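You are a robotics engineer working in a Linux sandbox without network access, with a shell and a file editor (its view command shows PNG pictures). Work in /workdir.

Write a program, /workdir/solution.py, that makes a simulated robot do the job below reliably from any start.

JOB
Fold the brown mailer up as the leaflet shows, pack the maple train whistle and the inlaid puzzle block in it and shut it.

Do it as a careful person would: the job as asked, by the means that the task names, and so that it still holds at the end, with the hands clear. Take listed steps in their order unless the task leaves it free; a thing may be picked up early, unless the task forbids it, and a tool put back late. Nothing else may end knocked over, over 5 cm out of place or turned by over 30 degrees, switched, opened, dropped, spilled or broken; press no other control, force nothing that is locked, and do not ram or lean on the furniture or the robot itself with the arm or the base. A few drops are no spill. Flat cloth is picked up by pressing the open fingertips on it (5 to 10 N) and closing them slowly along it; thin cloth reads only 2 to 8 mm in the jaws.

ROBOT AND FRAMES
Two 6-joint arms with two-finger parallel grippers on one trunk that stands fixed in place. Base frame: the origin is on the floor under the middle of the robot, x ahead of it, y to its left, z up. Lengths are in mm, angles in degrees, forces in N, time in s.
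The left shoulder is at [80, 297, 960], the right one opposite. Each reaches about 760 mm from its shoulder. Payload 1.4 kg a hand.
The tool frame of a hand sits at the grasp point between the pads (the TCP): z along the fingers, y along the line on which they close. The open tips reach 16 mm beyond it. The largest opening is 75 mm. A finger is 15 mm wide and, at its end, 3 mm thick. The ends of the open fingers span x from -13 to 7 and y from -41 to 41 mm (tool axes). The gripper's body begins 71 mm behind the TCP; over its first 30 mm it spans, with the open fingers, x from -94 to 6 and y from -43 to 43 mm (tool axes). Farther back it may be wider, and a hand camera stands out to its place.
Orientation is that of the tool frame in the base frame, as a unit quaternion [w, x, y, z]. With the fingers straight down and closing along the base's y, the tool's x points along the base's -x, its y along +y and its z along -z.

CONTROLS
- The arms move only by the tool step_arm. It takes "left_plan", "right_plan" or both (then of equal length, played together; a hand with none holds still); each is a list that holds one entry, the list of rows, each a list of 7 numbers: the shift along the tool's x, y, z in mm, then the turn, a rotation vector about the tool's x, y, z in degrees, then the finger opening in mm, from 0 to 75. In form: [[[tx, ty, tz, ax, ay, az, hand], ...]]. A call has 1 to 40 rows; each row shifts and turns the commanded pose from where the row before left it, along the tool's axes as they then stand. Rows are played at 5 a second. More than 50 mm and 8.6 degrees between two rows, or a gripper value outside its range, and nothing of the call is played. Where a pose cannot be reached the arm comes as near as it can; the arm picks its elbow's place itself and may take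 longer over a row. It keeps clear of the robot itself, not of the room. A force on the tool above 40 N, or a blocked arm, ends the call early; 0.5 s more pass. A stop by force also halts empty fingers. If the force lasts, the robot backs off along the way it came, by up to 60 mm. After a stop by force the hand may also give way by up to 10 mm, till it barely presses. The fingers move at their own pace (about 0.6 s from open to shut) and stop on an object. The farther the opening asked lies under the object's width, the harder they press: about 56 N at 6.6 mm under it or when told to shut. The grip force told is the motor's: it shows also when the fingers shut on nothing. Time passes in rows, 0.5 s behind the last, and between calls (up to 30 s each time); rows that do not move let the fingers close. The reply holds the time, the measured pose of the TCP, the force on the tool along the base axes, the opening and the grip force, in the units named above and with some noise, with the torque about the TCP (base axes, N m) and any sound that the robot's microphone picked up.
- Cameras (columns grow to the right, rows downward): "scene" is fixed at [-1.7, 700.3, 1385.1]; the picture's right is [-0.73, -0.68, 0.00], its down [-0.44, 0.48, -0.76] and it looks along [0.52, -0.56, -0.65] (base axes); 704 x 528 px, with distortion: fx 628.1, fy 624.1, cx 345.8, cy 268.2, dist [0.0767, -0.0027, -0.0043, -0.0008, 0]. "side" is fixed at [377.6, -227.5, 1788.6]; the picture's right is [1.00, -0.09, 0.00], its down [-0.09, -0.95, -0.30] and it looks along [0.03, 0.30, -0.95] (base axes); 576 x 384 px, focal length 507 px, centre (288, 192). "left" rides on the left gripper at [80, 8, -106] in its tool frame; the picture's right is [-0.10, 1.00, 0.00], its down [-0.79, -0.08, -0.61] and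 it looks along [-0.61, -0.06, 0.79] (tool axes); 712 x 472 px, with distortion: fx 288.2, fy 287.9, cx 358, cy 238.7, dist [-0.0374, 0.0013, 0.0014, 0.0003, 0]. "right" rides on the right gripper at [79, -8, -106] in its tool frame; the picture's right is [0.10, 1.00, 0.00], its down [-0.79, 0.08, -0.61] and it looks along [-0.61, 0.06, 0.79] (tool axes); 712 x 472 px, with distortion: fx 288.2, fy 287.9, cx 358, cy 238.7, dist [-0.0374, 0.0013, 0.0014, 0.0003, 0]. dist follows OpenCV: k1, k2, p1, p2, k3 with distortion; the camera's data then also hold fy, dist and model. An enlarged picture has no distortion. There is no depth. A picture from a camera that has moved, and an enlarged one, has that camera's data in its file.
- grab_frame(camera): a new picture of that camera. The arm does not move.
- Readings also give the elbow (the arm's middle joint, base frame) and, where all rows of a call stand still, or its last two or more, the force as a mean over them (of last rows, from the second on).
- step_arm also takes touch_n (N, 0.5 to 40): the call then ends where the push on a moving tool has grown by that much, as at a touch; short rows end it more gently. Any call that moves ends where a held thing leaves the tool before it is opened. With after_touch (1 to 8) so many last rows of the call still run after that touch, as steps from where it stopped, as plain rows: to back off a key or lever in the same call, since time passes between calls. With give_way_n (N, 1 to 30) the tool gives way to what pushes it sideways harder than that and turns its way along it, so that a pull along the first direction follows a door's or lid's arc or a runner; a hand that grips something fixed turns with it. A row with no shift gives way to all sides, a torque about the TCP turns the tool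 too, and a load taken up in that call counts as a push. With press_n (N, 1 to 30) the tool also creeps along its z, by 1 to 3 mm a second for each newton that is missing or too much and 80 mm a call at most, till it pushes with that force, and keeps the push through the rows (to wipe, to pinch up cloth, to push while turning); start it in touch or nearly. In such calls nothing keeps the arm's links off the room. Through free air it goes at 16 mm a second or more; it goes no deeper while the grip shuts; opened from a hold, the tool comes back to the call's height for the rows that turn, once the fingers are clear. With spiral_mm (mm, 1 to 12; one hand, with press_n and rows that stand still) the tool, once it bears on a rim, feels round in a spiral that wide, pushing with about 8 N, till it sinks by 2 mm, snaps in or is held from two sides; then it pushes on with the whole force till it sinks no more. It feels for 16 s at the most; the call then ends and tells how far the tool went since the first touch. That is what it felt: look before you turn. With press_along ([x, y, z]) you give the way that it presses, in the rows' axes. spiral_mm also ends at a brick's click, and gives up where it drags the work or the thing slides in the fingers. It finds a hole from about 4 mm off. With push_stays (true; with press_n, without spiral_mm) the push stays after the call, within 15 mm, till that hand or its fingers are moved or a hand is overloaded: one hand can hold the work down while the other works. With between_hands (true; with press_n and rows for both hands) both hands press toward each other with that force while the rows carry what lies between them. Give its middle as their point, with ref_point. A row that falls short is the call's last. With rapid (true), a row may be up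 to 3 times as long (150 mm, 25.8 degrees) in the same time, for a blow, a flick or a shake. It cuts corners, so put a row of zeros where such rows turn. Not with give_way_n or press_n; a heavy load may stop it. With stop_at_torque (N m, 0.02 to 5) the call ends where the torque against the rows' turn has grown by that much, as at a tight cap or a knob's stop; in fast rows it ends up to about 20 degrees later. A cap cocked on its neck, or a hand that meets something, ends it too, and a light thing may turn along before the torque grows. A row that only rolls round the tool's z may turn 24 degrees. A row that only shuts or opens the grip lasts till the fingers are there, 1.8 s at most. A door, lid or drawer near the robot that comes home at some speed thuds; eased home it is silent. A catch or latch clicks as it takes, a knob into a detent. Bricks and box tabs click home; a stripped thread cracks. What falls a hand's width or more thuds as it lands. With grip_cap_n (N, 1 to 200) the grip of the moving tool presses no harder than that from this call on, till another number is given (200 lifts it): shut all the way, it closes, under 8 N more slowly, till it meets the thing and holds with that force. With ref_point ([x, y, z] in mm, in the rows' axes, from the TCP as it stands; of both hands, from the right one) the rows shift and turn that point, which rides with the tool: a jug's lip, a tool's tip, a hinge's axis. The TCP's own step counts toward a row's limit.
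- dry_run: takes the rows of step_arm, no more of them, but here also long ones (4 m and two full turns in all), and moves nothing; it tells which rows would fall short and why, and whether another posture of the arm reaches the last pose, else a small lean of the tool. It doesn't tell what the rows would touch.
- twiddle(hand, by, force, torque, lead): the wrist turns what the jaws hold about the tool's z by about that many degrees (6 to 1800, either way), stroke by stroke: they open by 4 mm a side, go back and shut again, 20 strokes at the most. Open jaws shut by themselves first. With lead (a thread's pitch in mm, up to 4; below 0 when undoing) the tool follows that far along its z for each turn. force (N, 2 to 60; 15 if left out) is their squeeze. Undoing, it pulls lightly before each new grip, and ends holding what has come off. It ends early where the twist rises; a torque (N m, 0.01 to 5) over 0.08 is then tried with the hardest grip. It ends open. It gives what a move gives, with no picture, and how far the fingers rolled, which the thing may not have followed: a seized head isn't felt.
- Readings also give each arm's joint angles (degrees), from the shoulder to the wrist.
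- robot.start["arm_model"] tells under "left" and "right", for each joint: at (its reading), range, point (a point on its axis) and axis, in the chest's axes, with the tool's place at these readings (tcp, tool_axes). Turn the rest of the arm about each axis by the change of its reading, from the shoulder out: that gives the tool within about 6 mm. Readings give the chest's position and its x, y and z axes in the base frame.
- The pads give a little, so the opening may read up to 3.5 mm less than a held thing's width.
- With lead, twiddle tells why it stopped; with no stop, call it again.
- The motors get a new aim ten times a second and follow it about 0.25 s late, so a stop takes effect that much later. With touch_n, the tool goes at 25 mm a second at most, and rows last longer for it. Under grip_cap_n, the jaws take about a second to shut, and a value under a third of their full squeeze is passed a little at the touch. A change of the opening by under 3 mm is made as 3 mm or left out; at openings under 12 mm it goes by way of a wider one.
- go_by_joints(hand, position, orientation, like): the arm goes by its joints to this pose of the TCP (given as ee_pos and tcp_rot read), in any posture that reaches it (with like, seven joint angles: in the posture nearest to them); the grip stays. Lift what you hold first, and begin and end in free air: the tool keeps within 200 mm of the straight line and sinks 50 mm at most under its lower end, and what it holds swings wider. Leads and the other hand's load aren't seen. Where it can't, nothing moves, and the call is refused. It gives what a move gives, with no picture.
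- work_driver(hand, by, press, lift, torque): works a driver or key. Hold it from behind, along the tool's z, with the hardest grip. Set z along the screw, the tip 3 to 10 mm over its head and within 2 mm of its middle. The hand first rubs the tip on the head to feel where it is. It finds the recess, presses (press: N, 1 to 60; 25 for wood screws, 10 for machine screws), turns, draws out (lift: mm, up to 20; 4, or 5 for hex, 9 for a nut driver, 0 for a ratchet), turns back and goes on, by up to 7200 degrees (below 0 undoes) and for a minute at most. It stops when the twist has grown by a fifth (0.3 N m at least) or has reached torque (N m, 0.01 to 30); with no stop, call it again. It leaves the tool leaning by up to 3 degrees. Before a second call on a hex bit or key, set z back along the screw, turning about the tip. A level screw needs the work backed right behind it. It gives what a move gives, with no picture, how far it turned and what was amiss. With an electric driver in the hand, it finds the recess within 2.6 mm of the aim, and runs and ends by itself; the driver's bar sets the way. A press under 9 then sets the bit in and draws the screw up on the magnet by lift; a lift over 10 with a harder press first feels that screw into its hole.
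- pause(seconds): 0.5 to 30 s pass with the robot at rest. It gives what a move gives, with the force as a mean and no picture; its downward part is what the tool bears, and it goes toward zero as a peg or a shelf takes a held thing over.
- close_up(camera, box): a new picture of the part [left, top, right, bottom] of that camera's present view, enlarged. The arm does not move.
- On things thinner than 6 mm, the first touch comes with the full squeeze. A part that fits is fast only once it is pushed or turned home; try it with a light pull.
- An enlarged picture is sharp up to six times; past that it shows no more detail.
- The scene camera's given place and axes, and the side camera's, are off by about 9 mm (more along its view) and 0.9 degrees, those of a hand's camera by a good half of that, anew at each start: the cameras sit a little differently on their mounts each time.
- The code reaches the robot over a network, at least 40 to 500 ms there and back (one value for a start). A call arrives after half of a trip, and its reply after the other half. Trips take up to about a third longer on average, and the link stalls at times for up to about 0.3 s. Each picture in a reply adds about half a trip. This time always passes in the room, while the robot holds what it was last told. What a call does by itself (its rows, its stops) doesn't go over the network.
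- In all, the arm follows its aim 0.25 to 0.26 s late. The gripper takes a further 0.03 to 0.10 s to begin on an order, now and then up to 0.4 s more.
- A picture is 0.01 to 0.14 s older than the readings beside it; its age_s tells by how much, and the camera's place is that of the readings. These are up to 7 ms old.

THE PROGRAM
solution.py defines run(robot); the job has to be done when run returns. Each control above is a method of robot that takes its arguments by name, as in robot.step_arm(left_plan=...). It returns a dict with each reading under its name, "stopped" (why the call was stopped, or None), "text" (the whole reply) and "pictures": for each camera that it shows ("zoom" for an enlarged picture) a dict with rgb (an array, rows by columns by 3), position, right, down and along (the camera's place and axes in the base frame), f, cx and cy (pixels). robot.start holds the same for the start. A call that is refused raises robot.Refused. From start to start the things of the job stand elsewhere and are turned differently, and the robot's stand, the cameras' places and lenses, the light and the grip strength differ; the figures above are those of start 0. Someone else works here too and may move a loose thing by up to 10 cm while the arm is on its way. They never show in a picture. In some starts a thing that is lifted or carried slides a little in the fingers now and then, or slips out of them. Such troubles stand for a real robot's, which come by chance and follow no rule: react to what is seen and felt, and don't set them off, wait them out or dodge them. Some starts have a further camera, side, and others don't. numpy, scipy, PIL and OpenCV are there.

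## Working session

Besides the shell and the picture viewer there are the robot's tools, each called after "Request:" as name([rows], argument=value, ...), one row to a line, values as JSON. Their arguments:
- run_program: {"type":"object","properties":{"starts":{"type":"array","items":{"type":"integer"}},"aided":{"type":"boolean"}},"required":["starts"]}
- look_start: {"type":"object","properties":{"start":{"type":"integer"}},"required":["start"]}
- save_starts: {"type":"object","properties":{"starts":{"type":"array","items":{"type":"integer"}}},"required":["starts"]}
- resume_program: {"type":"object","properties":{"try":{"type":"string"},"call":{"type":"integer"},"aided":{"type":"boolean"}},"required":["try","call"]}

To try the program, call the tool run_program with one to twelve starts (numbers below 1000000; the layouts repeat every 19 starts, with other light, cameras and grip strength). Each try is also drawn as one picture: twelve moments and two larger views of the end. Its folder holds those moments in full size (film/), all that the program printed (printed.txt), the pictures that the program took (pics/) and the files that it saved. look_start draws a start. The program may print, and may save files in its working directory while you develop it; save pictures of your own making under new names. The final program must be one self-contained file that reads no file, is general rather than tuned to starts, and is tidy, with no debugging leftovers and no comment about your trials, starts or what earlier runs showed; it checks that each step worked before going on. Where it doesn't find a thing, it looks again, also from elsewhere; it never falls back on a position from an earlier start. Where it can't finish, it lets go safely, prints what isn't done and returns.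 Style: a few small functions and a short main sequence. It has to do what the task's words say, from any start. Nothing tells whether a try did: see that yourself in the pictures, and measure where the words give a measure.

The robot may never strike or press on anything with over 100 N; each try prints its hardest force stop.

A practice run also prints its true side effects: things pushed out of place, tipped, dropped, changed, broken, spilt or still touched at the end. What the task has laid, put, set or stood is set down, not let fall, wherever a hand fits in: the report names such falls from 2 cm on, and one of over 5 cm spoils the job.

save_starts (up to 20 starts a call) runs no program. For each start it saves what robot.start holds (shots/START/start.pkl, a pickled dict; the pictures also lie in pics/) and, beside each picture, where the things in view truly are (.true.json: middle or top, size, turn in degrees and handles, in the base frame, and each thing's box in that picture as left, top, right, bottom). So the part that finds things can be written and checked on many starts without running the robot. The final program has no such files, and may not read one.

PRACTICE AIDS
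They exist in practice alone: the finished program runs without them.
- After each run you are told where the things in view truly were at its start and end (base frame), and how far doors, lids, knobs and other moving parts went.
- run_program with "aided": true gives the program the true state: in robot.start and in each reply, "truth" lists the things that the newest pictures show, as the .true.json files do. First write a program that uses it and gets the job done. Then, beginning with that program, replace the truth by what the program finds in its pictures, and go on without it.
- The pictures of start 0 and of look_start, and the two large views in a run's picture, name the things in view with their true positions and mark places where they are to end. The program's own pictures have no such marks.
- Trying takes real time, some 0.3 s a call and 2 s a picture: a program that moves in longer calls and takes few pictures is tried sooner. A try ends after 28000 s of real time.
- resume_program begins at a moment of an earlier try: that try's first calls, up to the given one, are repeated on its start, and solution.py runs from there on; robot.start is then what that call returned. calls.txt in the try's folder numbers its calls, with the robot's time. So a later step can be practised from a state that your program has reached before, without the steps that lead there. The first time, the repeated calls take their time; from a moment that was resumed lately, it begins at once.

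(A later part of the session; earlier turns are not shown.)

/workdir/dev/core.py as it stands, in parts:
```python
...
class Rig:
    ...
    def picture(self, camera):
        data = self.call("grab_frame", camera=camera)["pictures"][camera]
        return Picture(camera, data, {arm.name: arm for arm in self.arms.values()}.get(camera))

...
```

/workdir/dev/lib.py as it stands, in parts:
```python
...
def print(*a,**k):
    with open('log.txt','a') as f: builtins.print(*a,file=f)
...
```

View /workdir/start0/pics/000_scene.png

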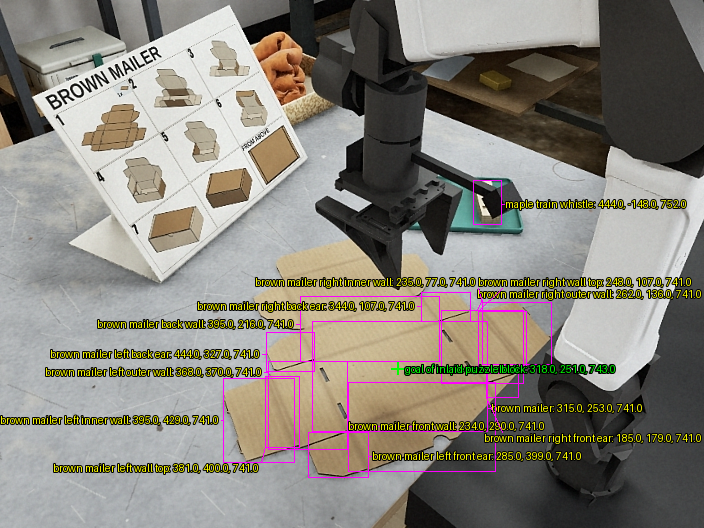

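```bash
cd /workdir; cat solution.py; ls runs | tail -15; cat dev/mont.py dev/dry.py dev/top.py; python3 -c "
import json
d=json.load(open('shots/0/pics/000_scene.true.json'))
print(json.dumps(d)[:3500])"
```

```text
import sys; sys.path.insert(0,'/workdir/dev')
from plan import *
def run(robot):
    rig=resume(robot,'052','open'); L,R=rig.left,rig.right
    fold_wings(rig)
    close_lid(rig,L); rig.picture('scene'); park(rig,R); park(rig,L)
    if robot: rig.call('pause',seconds=30)
    rig.observe(); rig.picture('scene')
045_start9
046_start9
047_start9
048_start9
049_start9
050_start9
051_start9
052_start9
053_start9
054_start9
055_start9
056_start9
057_start9
058_start9
059_start9
#!/usr/bin/env python3
"""mont.py [run] [-c cols] [-w width] [-n numbers,..] : montage of the pictures a run took"""
import sys,glob,cv2,numpy as np,argparse,os
ap=argparse.ArgumentParser(); ap.add_argument('run',nargs='?'); ap.add_argument('-c',type=int,default=3); ap.add_argument('-w',type=int,default=528); ap.add_argument('-r',default=None); ap.add_argument('-g',default='pics/*.png'); ap.add_argument('-o',default='m'); ap.add_argument('--gamma',type=float,default=1)
a=ap.parse_args()
run=sorted(glob.glob('/workdir/runs/*'),key=os.path.getmtime)[-1] if not a.run else glob.glob(f'/workdir/runs/{a.run}*')[0]
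fs=[f for f in sorted(glob.glob(run+'/'+a.g)) if not os.path.basename(f).startswith('000_')]
if a.r: fs=eval('fs['+a.r+']') if ':' in a.r else [fs[int(i)] for i in a.r.split(',')]
H=a.w*3//4; ims=[]
for f in fs:
    im=cv2.imread(f); k=min(a.w/im.shape[1],H/im.shape[0]); im=cv2.resize(im,None,fx=k,fy=k,interpolation=cv2.INTER_AREA)
    if a.gamma!=1: im=(255*(im/255.)**a.gamma).astype(np.uint8)
    c=np.zeros((H,a.w,3),np.uint8); c[:im.shape[0],:im.shape[1]]=im[:H,:a.w]; cv2.putText(c,os.path.basename(f)[:-4],(4,16),0,0.55,(0,0,255),2); ims.append(c)
while len(ims)%a.c: ims.append(np.zeros_like(ims[0]))
cv2.imwrite(f'/workdir/my/{a.o}.png',np.vstack([np.hstack(ims[i:i+a.c]) for i in range(0,len(ims),a.c)])); print(run,len(fs))
import sys,os; os.makedirs('/tmp/dry',exist_ok=True); os.chdir('/tmp/dry'); open('log.txt','w'); sys.path.insert(0,'/workdir')
import solution
try: solution.run(None)
finally: print(''.join(l[:200].rstrip()+'\n' for l in open('log.txt') if l.startswith('!!') or '-a' in sys.argv))
import sys; sys.path.insert(0,'/workdir/dev')
from lib import *
def rect(p,xs,ys,z=742):
    X,Y=np.meshgrid(xs,ys,indexing='ij'); P=np.stack([X,Y,0*X+z],-1).reshape(-1,3)
    uv=proj(p,P).reshape(*X.shape,2).astype(np.float32)
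    return cv2.remap(p['rgb'][...,::-1].copy(),uv[...,0],uv[...,1],cv2.INTER_LINEAR)
if __name__=='__main__':
    ims=[]; k=3.6
    for s in range(19):
        d=pickle.load(open(f'/workdir/shots/{s}/start.pkl','rb'))
        xs=np.arange(950,-50,-k); ys=np.arange(750,-500,-k)
        a=rect(d['pictures']['side'],xs,ys); c=rect(d['pictures']['scene'],xs,ys)
        m=(a.max(2)<75)&(c.max(2)>a.max(2)); a[m]=c[m]
        for x,y in ((60,300),(60,-300),(400,0)): cv2.drawMarker(a,(int((750-y)/k),int((950-x)/k)),(0,0,255),0,10)
        cv2.putText(a,str(s),(5,25),0,0.9,(0,0,255),2); ims.append(a)
    ims.append(ims[0]*0)
    cv2.imwrite('/workdir/my/m.png',np.vstack([np.hstack(ims[i:i+5]) for i in range(0,20,5)]))
{"time_s": 0.0, "things": [{"name": "brown mailer", "centre": [315.0, 253.0, 741.0], "size": [196.0, 118.0, 3.0], "yaw": -114.0, "tilt": 0, "foot_top_z": [740.0, 743.0], "box": [312, 321, 487, 431]}, {"name": "maple train whistle", "centre": [444.0, -148.0, 752.0], "size": [110.0, 32.0, 17.0], "yaw": -48.0, "tilt": 0, "foot_top_z": [744.0, 761.0], "box": [473, 180, 501, 224]}, {"name": "brown mailer inside", "top": [318.0, 251.0, 743.0], "size": [152.0, 91.0], "yaw": -114.0}, {"name": "inlaid puzzle block", "centre": [511.0, -93.0, 752.0], "size": [75.0, 48.0, 17.0], "yaw": -55.0, "tilt": 0, "foot_top_z": [744.0, 761.0]}, {"name": "brown mailer front wall", "centre": [234.0, 290.0, 741.0], "moves": "turns", "axis": [0.41, 0.91, 0.0], "pivot": [261.0, 277.0, 741.0], "now": 0.0, "shut_open": [90.0, 0.0], "box": [348, 382, 495, 471]}, {"name": "brown mailer back wall", "centre": [395.0, 216.0, 741.0], "moves": "turns", "axis": [-0.41, -0.91, 0.0], "pivot": [368.0, 229.0, 741.0], "now": -0.0, "shut_open": [90.0, 0.0], "box": [300, 296, 439, 361]}, {"name": "brown mailer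 right outer wall", "centre": [262.0, 136.0, 741.0], "moves": "turns", "axis": [-0.91, 0.41, 0.0], "pivot": [274.0, 164.0, 741.0], "now": -0.0, "shut_open": [90.0, 0.0], "box": [441, 310, 523, 383]}, {"name": "brown mailer left outer wall", "centre": [368.0, 370.0, 741.0], "moves": "turns", "axis": [0.91, -0.41, 0.0], "pivot": [355.0, 343.0, 741.0], "now": -0.0, "shut_open": [90.0, 0.0], "box": [268, 361, 347, 449]}, {"name": "brown mailer right front ear", "centre": [185.0, 179.0, 741.0], "handles": [[180.0, 158.0, 741.0]], "moves": "turns", "axis": [-0.91, 0.41, 0.0], "pivot": [194.0, 204.0, 741.0], "now": -0.0, "shut_open": [90.0, 0.0], "box": [486, 373, 518, 397]}, {"name": "brown mailer left front ear", "centre": [285.0, 399.0, 741.0], "handles": [[298.0, 417.0, 741.0]], "moves": "turns", "axis": [0.91, -0.41, 0.0], "pivot": [273.0, 376.0, 741.0], "now": -0.0, "shut_open": [90.0, 0.0], "box": [308, 432, 368, 477]}, {"name": "brown mailer right back ear", "centre": [344.0, 107.0, 741.0], "handles": [[332.0, 89.0, 741.0]], "moves": "turns", "axis": [-0.91, 0.41, 0.0], "pivot": [357.0, 130.0, 741.0], "now": 0.0, "shut_open": [90.0, 0.0], "box": [421, 292, 470, 321]}, {"name": "brown mailer right wall top", "centre": [248.0, 107.0, 741.0], "moves": "turns", "axis": [-0.91, 0.41, 0.0], "pivot": [250.0, 110.0, 741.0], "now": 0.0, "shut_open": [90.0, 0.0], "box": [478, 311, 526, 367]}, {"name": "brown mailer left back ear", "centre": [444.0, 327.0, 741.0], "handles": [[449.0, 348.0, 741.0]], "moves": "turns", "axis": [0.91, -0.41, 0.0], "pivot": [435.0, 303.0, 741.0], "now": 0.0, "shut_open": [90.0, 0.0], "box": [266, 332, 314, 371]}, {"name": "brown mailer left wall top", "centre": [381.0, 400.0, 741.0], "moves": "turns", "axis": [0.91, -0.41, 0.0], "pivot": [380.0, 396.0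, 741.0], "now": 0.0, "shut_open": [90.0, 0.0], "box": [265, 376, 299, 447]}, {"name": "brown mailer right inner wall", "centre": [235.0, 77.0, 741.0], "handles": [[226.0, 58.0, 741.0]], "moves": "turns", "axis": [-0.91, 0.41, 0.0], "pivot": [247.0, 104.0, 741.0], "now": 0.0, "shut_open": [90.0, 0.0], "box": [482, 302, 551, 364]}, {"name": "brown mailer left inner wall", "centre": [395.0, 429.0, 741.0], "handles": [[403.0, 448.0, 741.0]], "moves": "turns", "axis": [0.91, -0.41, 0.0], "pivot": [383.0, 402.0, 741.0], "now": 0.0, "shut_open": [90.0, 0.0], "box": [223, 378, 294, 462]}]}
```

```bash
cd /workdir; for r in 047 048 049 050 051 052; do echo == $r; grep -v come runs/${r}_start9/log.txt | cut -c1-210 | grep -E "observe|MARK|clear|away|hold|ear |side|set|shut|lean|out|>>" | head -28; done | head -120
```

```text
== 047
== 048
   >> 240 stopped in row 5 (left hand): the held thing left the tool; the commanded pose is now the measured one
[242] out l[-20.2 123.6 101. ] F[ 0  0 -1] w32/0 F=88 B=80 LO=51 LT=40 LI=59 Lf=90 Lb=89 RT=1 RI=2 Rf=79 | [421. 184.  14.] z742 t0
MARK side 242 t=792 F=88 B=80 LO=51 LT=40 LI=59 Lf=90 Lb=89 RT=1 RI=2 Rf=79 | [421. 184.  14.] z742 t0
== 049
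[246] out l[-7.4 94.  77.2] F[-1  0 -1] w28/0 F=89 B=83 LO=90 LT=75 LI=104 Lf=90 Lb=90 RO=1 RT=1 RI=2 Rf=79 | [412. 188.  15.] z741 t0
MARK side 246 t=796 F=89 B=83 LO=90 LT=75 LI=104 Lf=90 Lb=90 RO=1 RT=1 RI=2 Rf=79 | [412. 188.  15.] z741 t0
== 050
   >> 233 heard: click, click
[238] out l[-7.3 92.2 84.7] F[ 1 -2 -2] w27/0 F=89 B=88 lid=-1 LO=90 LT=79 LI=100 Lf=90 Lb=90 RT=1 RI=2 Rf=79 Rb=-1 | [421. 183.  14.] z742 t0
MARK side 238 t=781 F=89 B=88 lid=-1 LO=90 LT=79 LI=100 Lf=90 Lb=90 RT=1 RI=2 Rf=79 Rb=-1 | [421. 183.  14.] z742 t0
== 051
[239] t=786 observe F=89 B=88 lid=-1 LO=90 LT=79 LI=100 Lf=90 Lb=90 RT=1 RI=2 Rf=79 | [421. 183.  14.] z742 t0
[242] away r[-59.4 -60.8  61. ] F[0 2 0] w32/0 F=89 B=88 lid=-1 LO=90 LT=79 LI=100 Lf=90 Lb=90 RT=1 RI=1 Rf=79 | [379. 189.   2.] z741 t0
[244] t=803 observe F=89 B=88 lid=-1 LO=90 LT=79 LI=100 Lf=90 Lb=90 RT=1 RI=1 Rf=79 | [379. 189.   2.] z741 t0
hold [np.int64(66), np.int64(66), np.int64(66)] [13. 13. 11.] 0.4128749082867547
[249] shut l[-64.2  33.3  31.1] F[2 1 0] w2/53 F=89 B=88 lid=-1 LO=90 LT=79 LI=100 Lf=90 Lb=90 RT=1 RI=1 Rf=79 | [376. 190.   3.] z742 t1
[249] t=819 observe F=89 B=88 lid=-1 LO=90 LT=79 LI=100 Lf=90 Lb=90 RT=1 RI=1 Rf=79 | [376. 190.   3.] z742 t1
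MARK held 249 t=819 F=89 B=88 lid=-1 LO=90 LT=79 LI=100 Lf=90 Lb=90 RT=1 RI=1 Rf=79 | [376. 190.   3.] z742 t1
ear back -1 [22. 16. 23. 24. 23. 17.  7.  6.  4. 14. 28.] 5.008897071516476
[258] clear r[  -7.  -138.2   58.8] F[ 1  2 -1] w0/38 F=89 B=88 lid=-1 LO=90 LT=79 LI=100 Lf=90 Lb=90 RT=1 RI=1 Rf=79 Rb=90 | [374. 190.   3.] z742 t1
[258] t=861 observe F=89 B=88 lid=-1 LO=90 LT=79 LI=100 Lf=90 Lb=90 RT=1 RI=1 Rf=79 Rb=90 | [374. 190.   3.] z742 t1
set 20 [10.  8.  7.  2.  8.] 0.8317661033741648
[265] shut r[ 36.  -96.5  30.6] F[-2 -2  1] w2/53 F=89 B=88 lid=-1 LO=90 LT=79 LI=100 Lf=90 Lb=90 RT=1 RI=1 Rf=79 Rb=90 | [374. 190.   3.] z742 t0
[269] away r[  4.  -93.2  62.1] F[ 1  3 -1] w32/0 F=88 B=88 lid=-1 LO=90 LT=78 LI=101 Lf=90 Lb=90 RT=1 RI=1 Rf=79 Rb=89 | [374. 190.   3.] z742 t0
[269] t=884 observe F=88 B=88 lid=-1 LO=90 LT=78 LI=101 Lf=90 Lb=90 RT=1 RI=1 Rf=79 Rb=89 | [374. 190.   3.] z742 t0
MARK set 269 t=884 F=88 B=88 lid=-1 LO=90 LT=78 LI=101 Lf=90 Lb=90 RT=1 RI=1 Rf=79 Rb=89 | [374. 190.   3.] z742 t0
side -1 [26. 18. 23. 39. 50. 28. 20. 14. 16. 14. 13. 12. 11. 11. 10. 11. 15.] 2.6717564914657927
[276] shut r[ -1.9 -92.7  15. ] F[2 4 2] w8/53 l[-57.8  36.5  30.8] F[0 1 1] w2/54 F=88 B=88 LO=90 LT=78 LI=101 Lf=90 Lb=90 RO=90 RT=73 RI=107 Rf=90 Rb=90 | [378. 194.   4.] z742 t0
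[278] away l[-58.6  67.   64.1] F[ 1  0 -1] w32/0 F=88 B=88 LO=90 LT=78 LI=101 Lf=90 Lb=90 RO=90 RT=73 RI=107 Rf=90 Rb=90 | [378. 194.   3.] z742 t0
MARK squeezed 280 t=920 F=88 B=88 LO=90 LT=78 LI=101 Lf=90 Lb=90 RO=90 RT=73 RI=107 Rf=90 Rb=90 | [378. 194.   3.] z742 t0
[282] lean 0 r[ -4.3 -86.4  13.4] F[1 2 8] w8/53 F=88 B=88 LO=90 LT=78 LI=101 Lf=90 Lb=90 RO=90 RT=73 RI=107 Rf=90 Rb=90 | [376. 131.   3.] z744 t2
[283] lean 4 r[ -5.9 -85.3  13.4] F[-3 -5 12] w8/53 F=88 B=88 LO=90 LT=78 LI=101 Lf=90 Lb=90 RO=90 RT=74 RI=106 Rf=90 Rb=90 | [376. 131.   3.] z741 t0
[284] lean 8 r[ -3.3 -80.1  13.4] F[-4 -6 13] w9/54 F=88 B=88 LO=90 LT=78 LI=101 Lf=90 Lb=90 RO=90 RT=76 RI=104 Rf=90 Rb=90 | [380. 137.   3.] z741 t0
[285] lean 12 r[ -0.1 -69.9  13.3] F[-3 -6 16] w9/53 F=88 B=88 LO=90 LT=78 LI=101 Lf=90 Lb=90 RO=90 RT=77 RI=104 Rf=90 Rb=90 | [384. 148.   2.] z741 t0
[286] lean 16 r[  2.1 -58.4  13.3] F[-1 -6 17] w9/53 F=88 B=88 LO=90 LT=78 LI=101 Lf=90 Lb=90 RO=90 RT=77 RI=103 Rf=90 Rb=90 | [388. 161.   1.] z741 t0
[287] lean 20 r[  4.7 -46.4  13.4] F[-2 -6 18] w9/53 F=88 B=88 LO=90 LT=78 LI=101 Lf=90 Lb=90 RO=90 RT=78 RI=102 Rf=90 Rb=90 | [391. 173.   1.] z741 t0
[288] lean 24 r[  7.1 -32.4  13.5] F[-2 -7 18] w10/52 F=88 B=88 LO=90 LT=78 LI=101 Lf=90 Lb=90 RO=90 RT=79 RI=101 Rf=90 Rb=90 | [393. 188.   0.] z741 t0
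[290] out r[ -6.6 -97.1  80.5] F[ 0  0 -2] w27/0 F=88 B=88 LO=90 LT=78 LI=101 Lf=90 Lb=90 RO=90 RT=77 RI=102 Rf=90 Rb=90 | [378. 126.   2.] z741 t0
[290] t=940 observe F=88 B=88 LO=90 LT=78 LI=101 Lf=90 Lb=90 RO=90 RT=77 RI=102 Rf=90 Rb=90 | [378. 126.   2.] z741 t0
== 052
   >> 298 heard: click, click
[303] out [ -3.6 -93.8  83.7] [-0.  2. -0.] w32/0 real -0.1 90 78 101 90 86 94 [383. 134.   1.]
[304] t=983 observe F=89 B=89 LO=90 LT=78 LI=101 Lf=90 Lb=90 RO=90 RT=86 RI=94 Rf=90 Rb=90 | [383. 134.   1.] z741 t0
[314] out [-0.1 88.8 89.8] [ 0.  0. -1.] w50/0 real -0.3 90 90 89 90 86 94 [383. 134.   1.]
[315] t=1007 observe F=89 B=89 LO=90 LT=90 LI=89 Lf=90 Lb=90 RO=90 RT=86 RI=94 Rf=90 Rb=90 | [383. 134.   1.] z741 t0
MARK open 315 t=1007 F=89 B=89 LO=90 LT=90 LI=89 Lf=90 Lb=90 RO=90 RT=86 RI=94 Rf=90 Rb=90 | [383. 134.   1.] z741 t0
```

```bash
cd /workdir; python3 - <<'E'
import json,glob,numpy as np
for s in range(19):
    T={}
    for f in glob.glob(f'shots/{s}/pics/*.true.json'):
        for t in json.load(open(f))['things']: T[t['name']]=t
    o=[]
    for n in('maple train whistle','inlaid puzzle block'):
        t=T.get(n)
        if t:
            x,y,z=t['centre']; b=np.degrees(np.arctan2(y+300,x-60)); o.append(f"{n[:5]} ({x:.0f},{y:.0f}) yaw {t['yaw']:.0f} r={np.hypot(x-60,y+300):.0f} rel={(t['yaw']-b+90)%180-90:.0f} {t['size']}")
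    print(s,o,[n for n in T if 'brown' not in n and n[:5] not in('maple','inlai')])
E
grep -h -i "tray" runs/059_start9/*.txt | head -3 | cut -c1-400; ls runs/059_start9
```

```text
0 ['maple (444,-148) yaw -48 r=413 rel=-70 [110.0, 32.0, 17.0]', 'inlai (511,-93) yaw -55 r=496 rel=-80 [75.0, 48.0, 17.0]'] []
1 ['maple (310,-261) yaw 172 r=253 rel=-17 [110.0, 32.0, 17.0]', 'inlai (293,-346) yaw 165 r=237 rel=-4 [75.0, 48.0, 17.0]'] ['order tray']
2 ['maple (478,-200) yaw -73 r=430 rel=-86 [110.0, 32.0, 17.0]', 'inlai (562,-179) yaw -80 r=516 rel=86 [75.0, 48.0, 17.0]'] []
3 ['maple (461,-93) yaw -146 r=451 rel=7 [110.0, 32.0, 17.0]', 'inlai (506,-168) yaw -153 r=465 rel=11 [75.0, 48.0, 17.0]'] ['order tray']
4 ['maple (468,-176) yaw -11 r=426 rel=-28 [110.0, 32.0, 17.0]', 'inlai (490,-92) yaw -18 r=478 rel=-44 [75.0, 48.0, 17.0]'] []
5 ['maple (487,-255) yaw -12 r=429 rel=-18 [110.0, 32.0, 17.0]', 'inlai (510,-171) yaw -19 r=468 rel=-35 [75.0, 48.0, 17.0]'] []
6 ['maple (540,-360) yaw -71 r=484 rel=-64 [110.0, 32.0, 17.0]', 'inlai (623,-336) yaw -78 r=564 rel=-74 [75.0, 48.0, 17.0]'] []
7 ['maple (251,-220) yaw -139 r=207 rel=18 [110.0, 32.0, 17.0]', 'inlai (305,-288) yaw -146 r=245 rel=31 [75.0, 48.0, 17.0]'] []
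8 ['maple (450,-77) yaw -133 r=449 rel=17 [110.0, 32.0, 17.0]', 'inlai (511,-139) yaw -140 r=479 rel=20 [75.0, 48.0, 17.0]'] []
9 ['maple (441,-247) yaw -82 r=385 rel=-90 [110.0, 32.0, 17.0]', 'inlai (528,-239) yaw -89 r=472 rel=84 [75.0, 48.0, 17.0]'] []
10 ['maple (543,-120) yaw 130 r=515 rel=-70 [110.0, 32.0, 17.0]', 'inlai (473,-172) yaw 123 r=432 rel=-74 [75.0, 48.0, 17.0]'] []
11 ['maple (396,-294) yaw -162 r=336 rel=17 [110.0, 32.0, 17.0]', 'inlai (418,-378) yaw -169 r=366 rel=23 [75.0, 48.0, 17.0]'] ['order tray']
12 ['maple (352,-146) yaw -132 r=330 rel=20 [110.0, 32.0, 17.0]', 'inlai (413,-207) yaw -139 r=365 rel=26 [75.0, 48.0, 17.0]'] []
13 ['maple (495,-179) yaw 46 r=452 rel=30 [110.0, 32.0, 17.0]', 'inlai (436,-115) yaw 39 r=419 rel=13 [75.0, 48.0, 17.0]'] []
14 ['maple (448,-312) yaw -37 r=388 rel=-35 [110.0, 32.0, 17.0]', 'inlai (504,-246) yaw -44 r=447 rel=-51 [75.0, 48.0, 17.0]'] []
15 ['maple (463,-294) yaw 124 r=403 rel=-57 [110.0, 32.0, 17.0]', 'inlai (389,-339) yaw 117 r=331 rel=-56 [75.0, 48.0, 17.0]'] ['order tray']
16 ['maple (295,-268) yaw -96 r=237 rel=76 [110.0, 32.0, 17.0]', 'inlai (381,-283) yaw -103 r=321 rel=74 [75.0, 48.0, 17.0]'] ['order tray']
17 ['maple (500,-187) yaw -30 r=454 rel=-44 [110.0, 32.0, 17.0]', 'inlai (547,-113) yaw -37 r=522 rel=-58 [75.0, 48.0, 17.0]'] []
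18 ['maple (346,-246) yaw -117 r=291 rel=52 [110.0, 32.0, 17.0]', 'inlai (421,-289) yaw -124 r=361 rel=54 [75.0, 48.0, 17.0]'] ['order tray']
calls.txt
film
film.png
log.txt
marks.pkl
obs
pics
printed.txt
solution.py
trim.txt
```

```bash
cd /workdir
python3 - <<'E'
import json,glob,numpy as np
for s in range(19):
    T={}
    for f in glob.glob(f'/workdir/shots/{s}/pics/*.true.json'):
        for t in json.load(open(f))['things']: T[t['name']]=t
    if 'order tray' in T:
        t=T['order tray']; a=np.radians(t['yaw']); R=np.array([[np.cos(a),np.sin(a)],[-np.sin(a),np.cos(a)]])
        print(s,t,[(n[:5],(R@(np.array(T[n]['centre'][:2])-t['centre'][:2])).round(),T[n]['yaw']-t['yaw']) for n in('maple train whistle','inlaid puzzle block')])
E
sed -n 1,12p runs/052_start9/solution.py; cat dev/t18.py dev/t23.py
```

```text
1 {'name': 'order tray', 'centre': [302.0, -305.0, 746.0], 'size': [160.0, 200.0, 12.0], 'yaw': 169.0, 'tilt': 0, 'foot_top_z': [740.0, 752.0], 'box': [-12, 38, 120, 199]} [('maple', array([  1., -45.]), 3.0), ('inlai', array([ 1., 42.]), -4.0)]
3 {'name': 'order tray', 'centre': [485.0, -132.0, 746.0], 'size': [160.0, 200.0, 12.0], 'yaw': -149.0, 'tilt': 0, 'foot_top_z': [740.0, 752.0], 'box': [113, 186, 261, 300]} [('maple', array([  0., -46.]), 3.0), ('inlai', array([ 1., 42.]), -4.0)]
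11 {'name': 'order tray', 'centre': [407.0, -337.0, 746.0], 'size': [160.0, 200.0, 12.0], 'yaw': -165.0, 'tilt': 0, 'foot_top_z': [740.0, 752.0], 'box': [-1, 177, 189, 306]} [('maple', array([ -1., -44.]), 3.0), ('inlai', array([-0., 42.]), -4.0)]
15 {'name': 'order tray', 'centre': [425.0, -318.0, 746.0], 'size': [160.0, 200.0, 12.0], 'yaw': 121.0, 'tilt': 0, 'foot_top_z': [740.0, 752.0], 'box': [-13, 251, -8, 263]} [('maple', array([  1., -45.]), 3.0), ('inlai', array([ 1., 42.]), -4.0)]
16 {'name': 'order tray', 'centre': [340.0, -276.0, 746.0], 'size': [160.0, 200.0, 12.0], 'yaw': -99.0, 'tilt': 0, 'foot_top_z': [740.0, 752.0], 'box': [40, 134, 195, 258]} [('maple', array([ -1., -46.]), 3.0), ('inlai', array([ 1., 42.]), -4.0)]
18 {'name': 'order tray', 'centre': [385.0, -268.0, 746.0], 'size': [160.0, 200.0, 12.0], 'yaw': -120.0, 'tilt': 0, 'foot_top_z': [740.0, 752.0], 'box': [-8, 81, 138, 244]} [('maple', array([  0., -45.]), 3.0), ('inlai', array([ 0., 42.]), -4.0)]
import sys; sys.path.insert(0,'/workdir/dev')
from plan import *
def run(robot):
    rig=resume(robot,'051','open'); L,R=rig.left,rig.right
    def st(tag,arm): a=rig.true_angles(); log(f'[{rig.n}]',tag,rig.tip(arm),(rig.belief.place[:3,:3].T@arm.force).round(),f'w{arm.width:.0f}/{arm.squeeze:.0f} real {np.degrees((inverse(rig.belief.place)@arm.tool)[1,2]):.1f}',*[round(a[k]) for s in (1,-1) for k in flap_of(s)],rig.true_place())
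    side=-1; W=R; P=rig.belief.place
    def way(lean,down,w=0,z=44): return touch((-4,side*95,z),turn(X,side*lean)@aim(0,70),w,0,(0,0,-down)).within(P)
    travel(rig,W,way(0,0,28,85)); rig.settle(W); rig.move({W:[way(0,0,28)]},pace=8)
    for lean,down in ((0,0),(0,4),(6,6),(12,8),(18,8),(24,8),(30,8)):
        rig.move({W:[way(lean,down)]},pace=6,rest=4); st(f'{lean} {down}',W)
    rig.move({W:[way(20,3,0),way(20,0,32),way(0,0,32,85)]},pace=10); st('out',W); park(rig,R); rig.observe()
    side=1; W=L; P=rig.belief.place
from plan import *
import core
def spy(f,*a):
    keep=core.plan; got=[]
    def p(rig,arm,st,**k): r=keep(rig,arm,st,**k); got.append((st,r)); return r
    core.plan=p; r=f(*a); core.plan=keep; st=got[-1][0]
    return r,f'c{r.cost:.0f} '+why(a[0],r.arm,st,r)
def put(rig,arm,way): arm.joints=arm.joints_for(way.within(rig.belief.place).tool); arm.restart(); arm.opening=arm.width=way.opening
def parkit(arm): arm.joints=PARKED.copy(); arm.restart()
if __name__=='__main__':
  for pl in [(422,194,16),(380,170,0),(380,170,18),(380,270,0),(380,270,18),(350,200,10)]:
    for side in (1,-1):
        rig=blank_rig(pl,F=82,B=77); W,H=rig.arms[side],rig.arms[-side]
        h,t=spy(hold_plan,rig,H); put(rig,H,h.ways[-1]); print(pl,side,'hold',t,h.ways[-1].tool[:3,2],end=' ')
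        for wall in OUTWARD: print('|',wall,spy(ear_plan,rig,W,wall,side)[1],end=' ')
        print()
from t18 import *
BOX=dict(F=89,B=89,LO=90,LT=90,LI=90,RO=90,RT=90,RI=90,Lf=90,Lb=90,Rf=90,Rb=90)
def wing_spots(side): return -side*(vec(178,190))
if __name__=='__main__':
  for pl in eval(sys.argv[1]):
    for first in (1,-1):
        rig=blank_rig(pl,**BOX); rig.tray=pose((0,-900,0)); A,B=rig.arms[first],rig.arms[-first]
        c,t=spy(clamp_plan,rig,A); put(rig,A,c.ways[-1]); print(pl,first,'clamp',t,end=' ')
        r,t=spy(roll_plan,rig,B,'tuck',-first*vec(0,20,40),38,200); print('| tuck',t,end=' '); rig.belief.reset('tuck',102,.1)
        r,t=spy(roll_plan,rig,B,f'{B.name} wing',wing_spots(B.side),35,60); print('| wing',t,end=' '); rig.belief.reset(f'{B.name} wing',175,.1); put(rig,B,r.ways[-1])
        r,t=spy(roll_plan,rig,A,f'{A.name} wing',wing_spots(A.side),35,60); print('| wing',t,flush=True)
```

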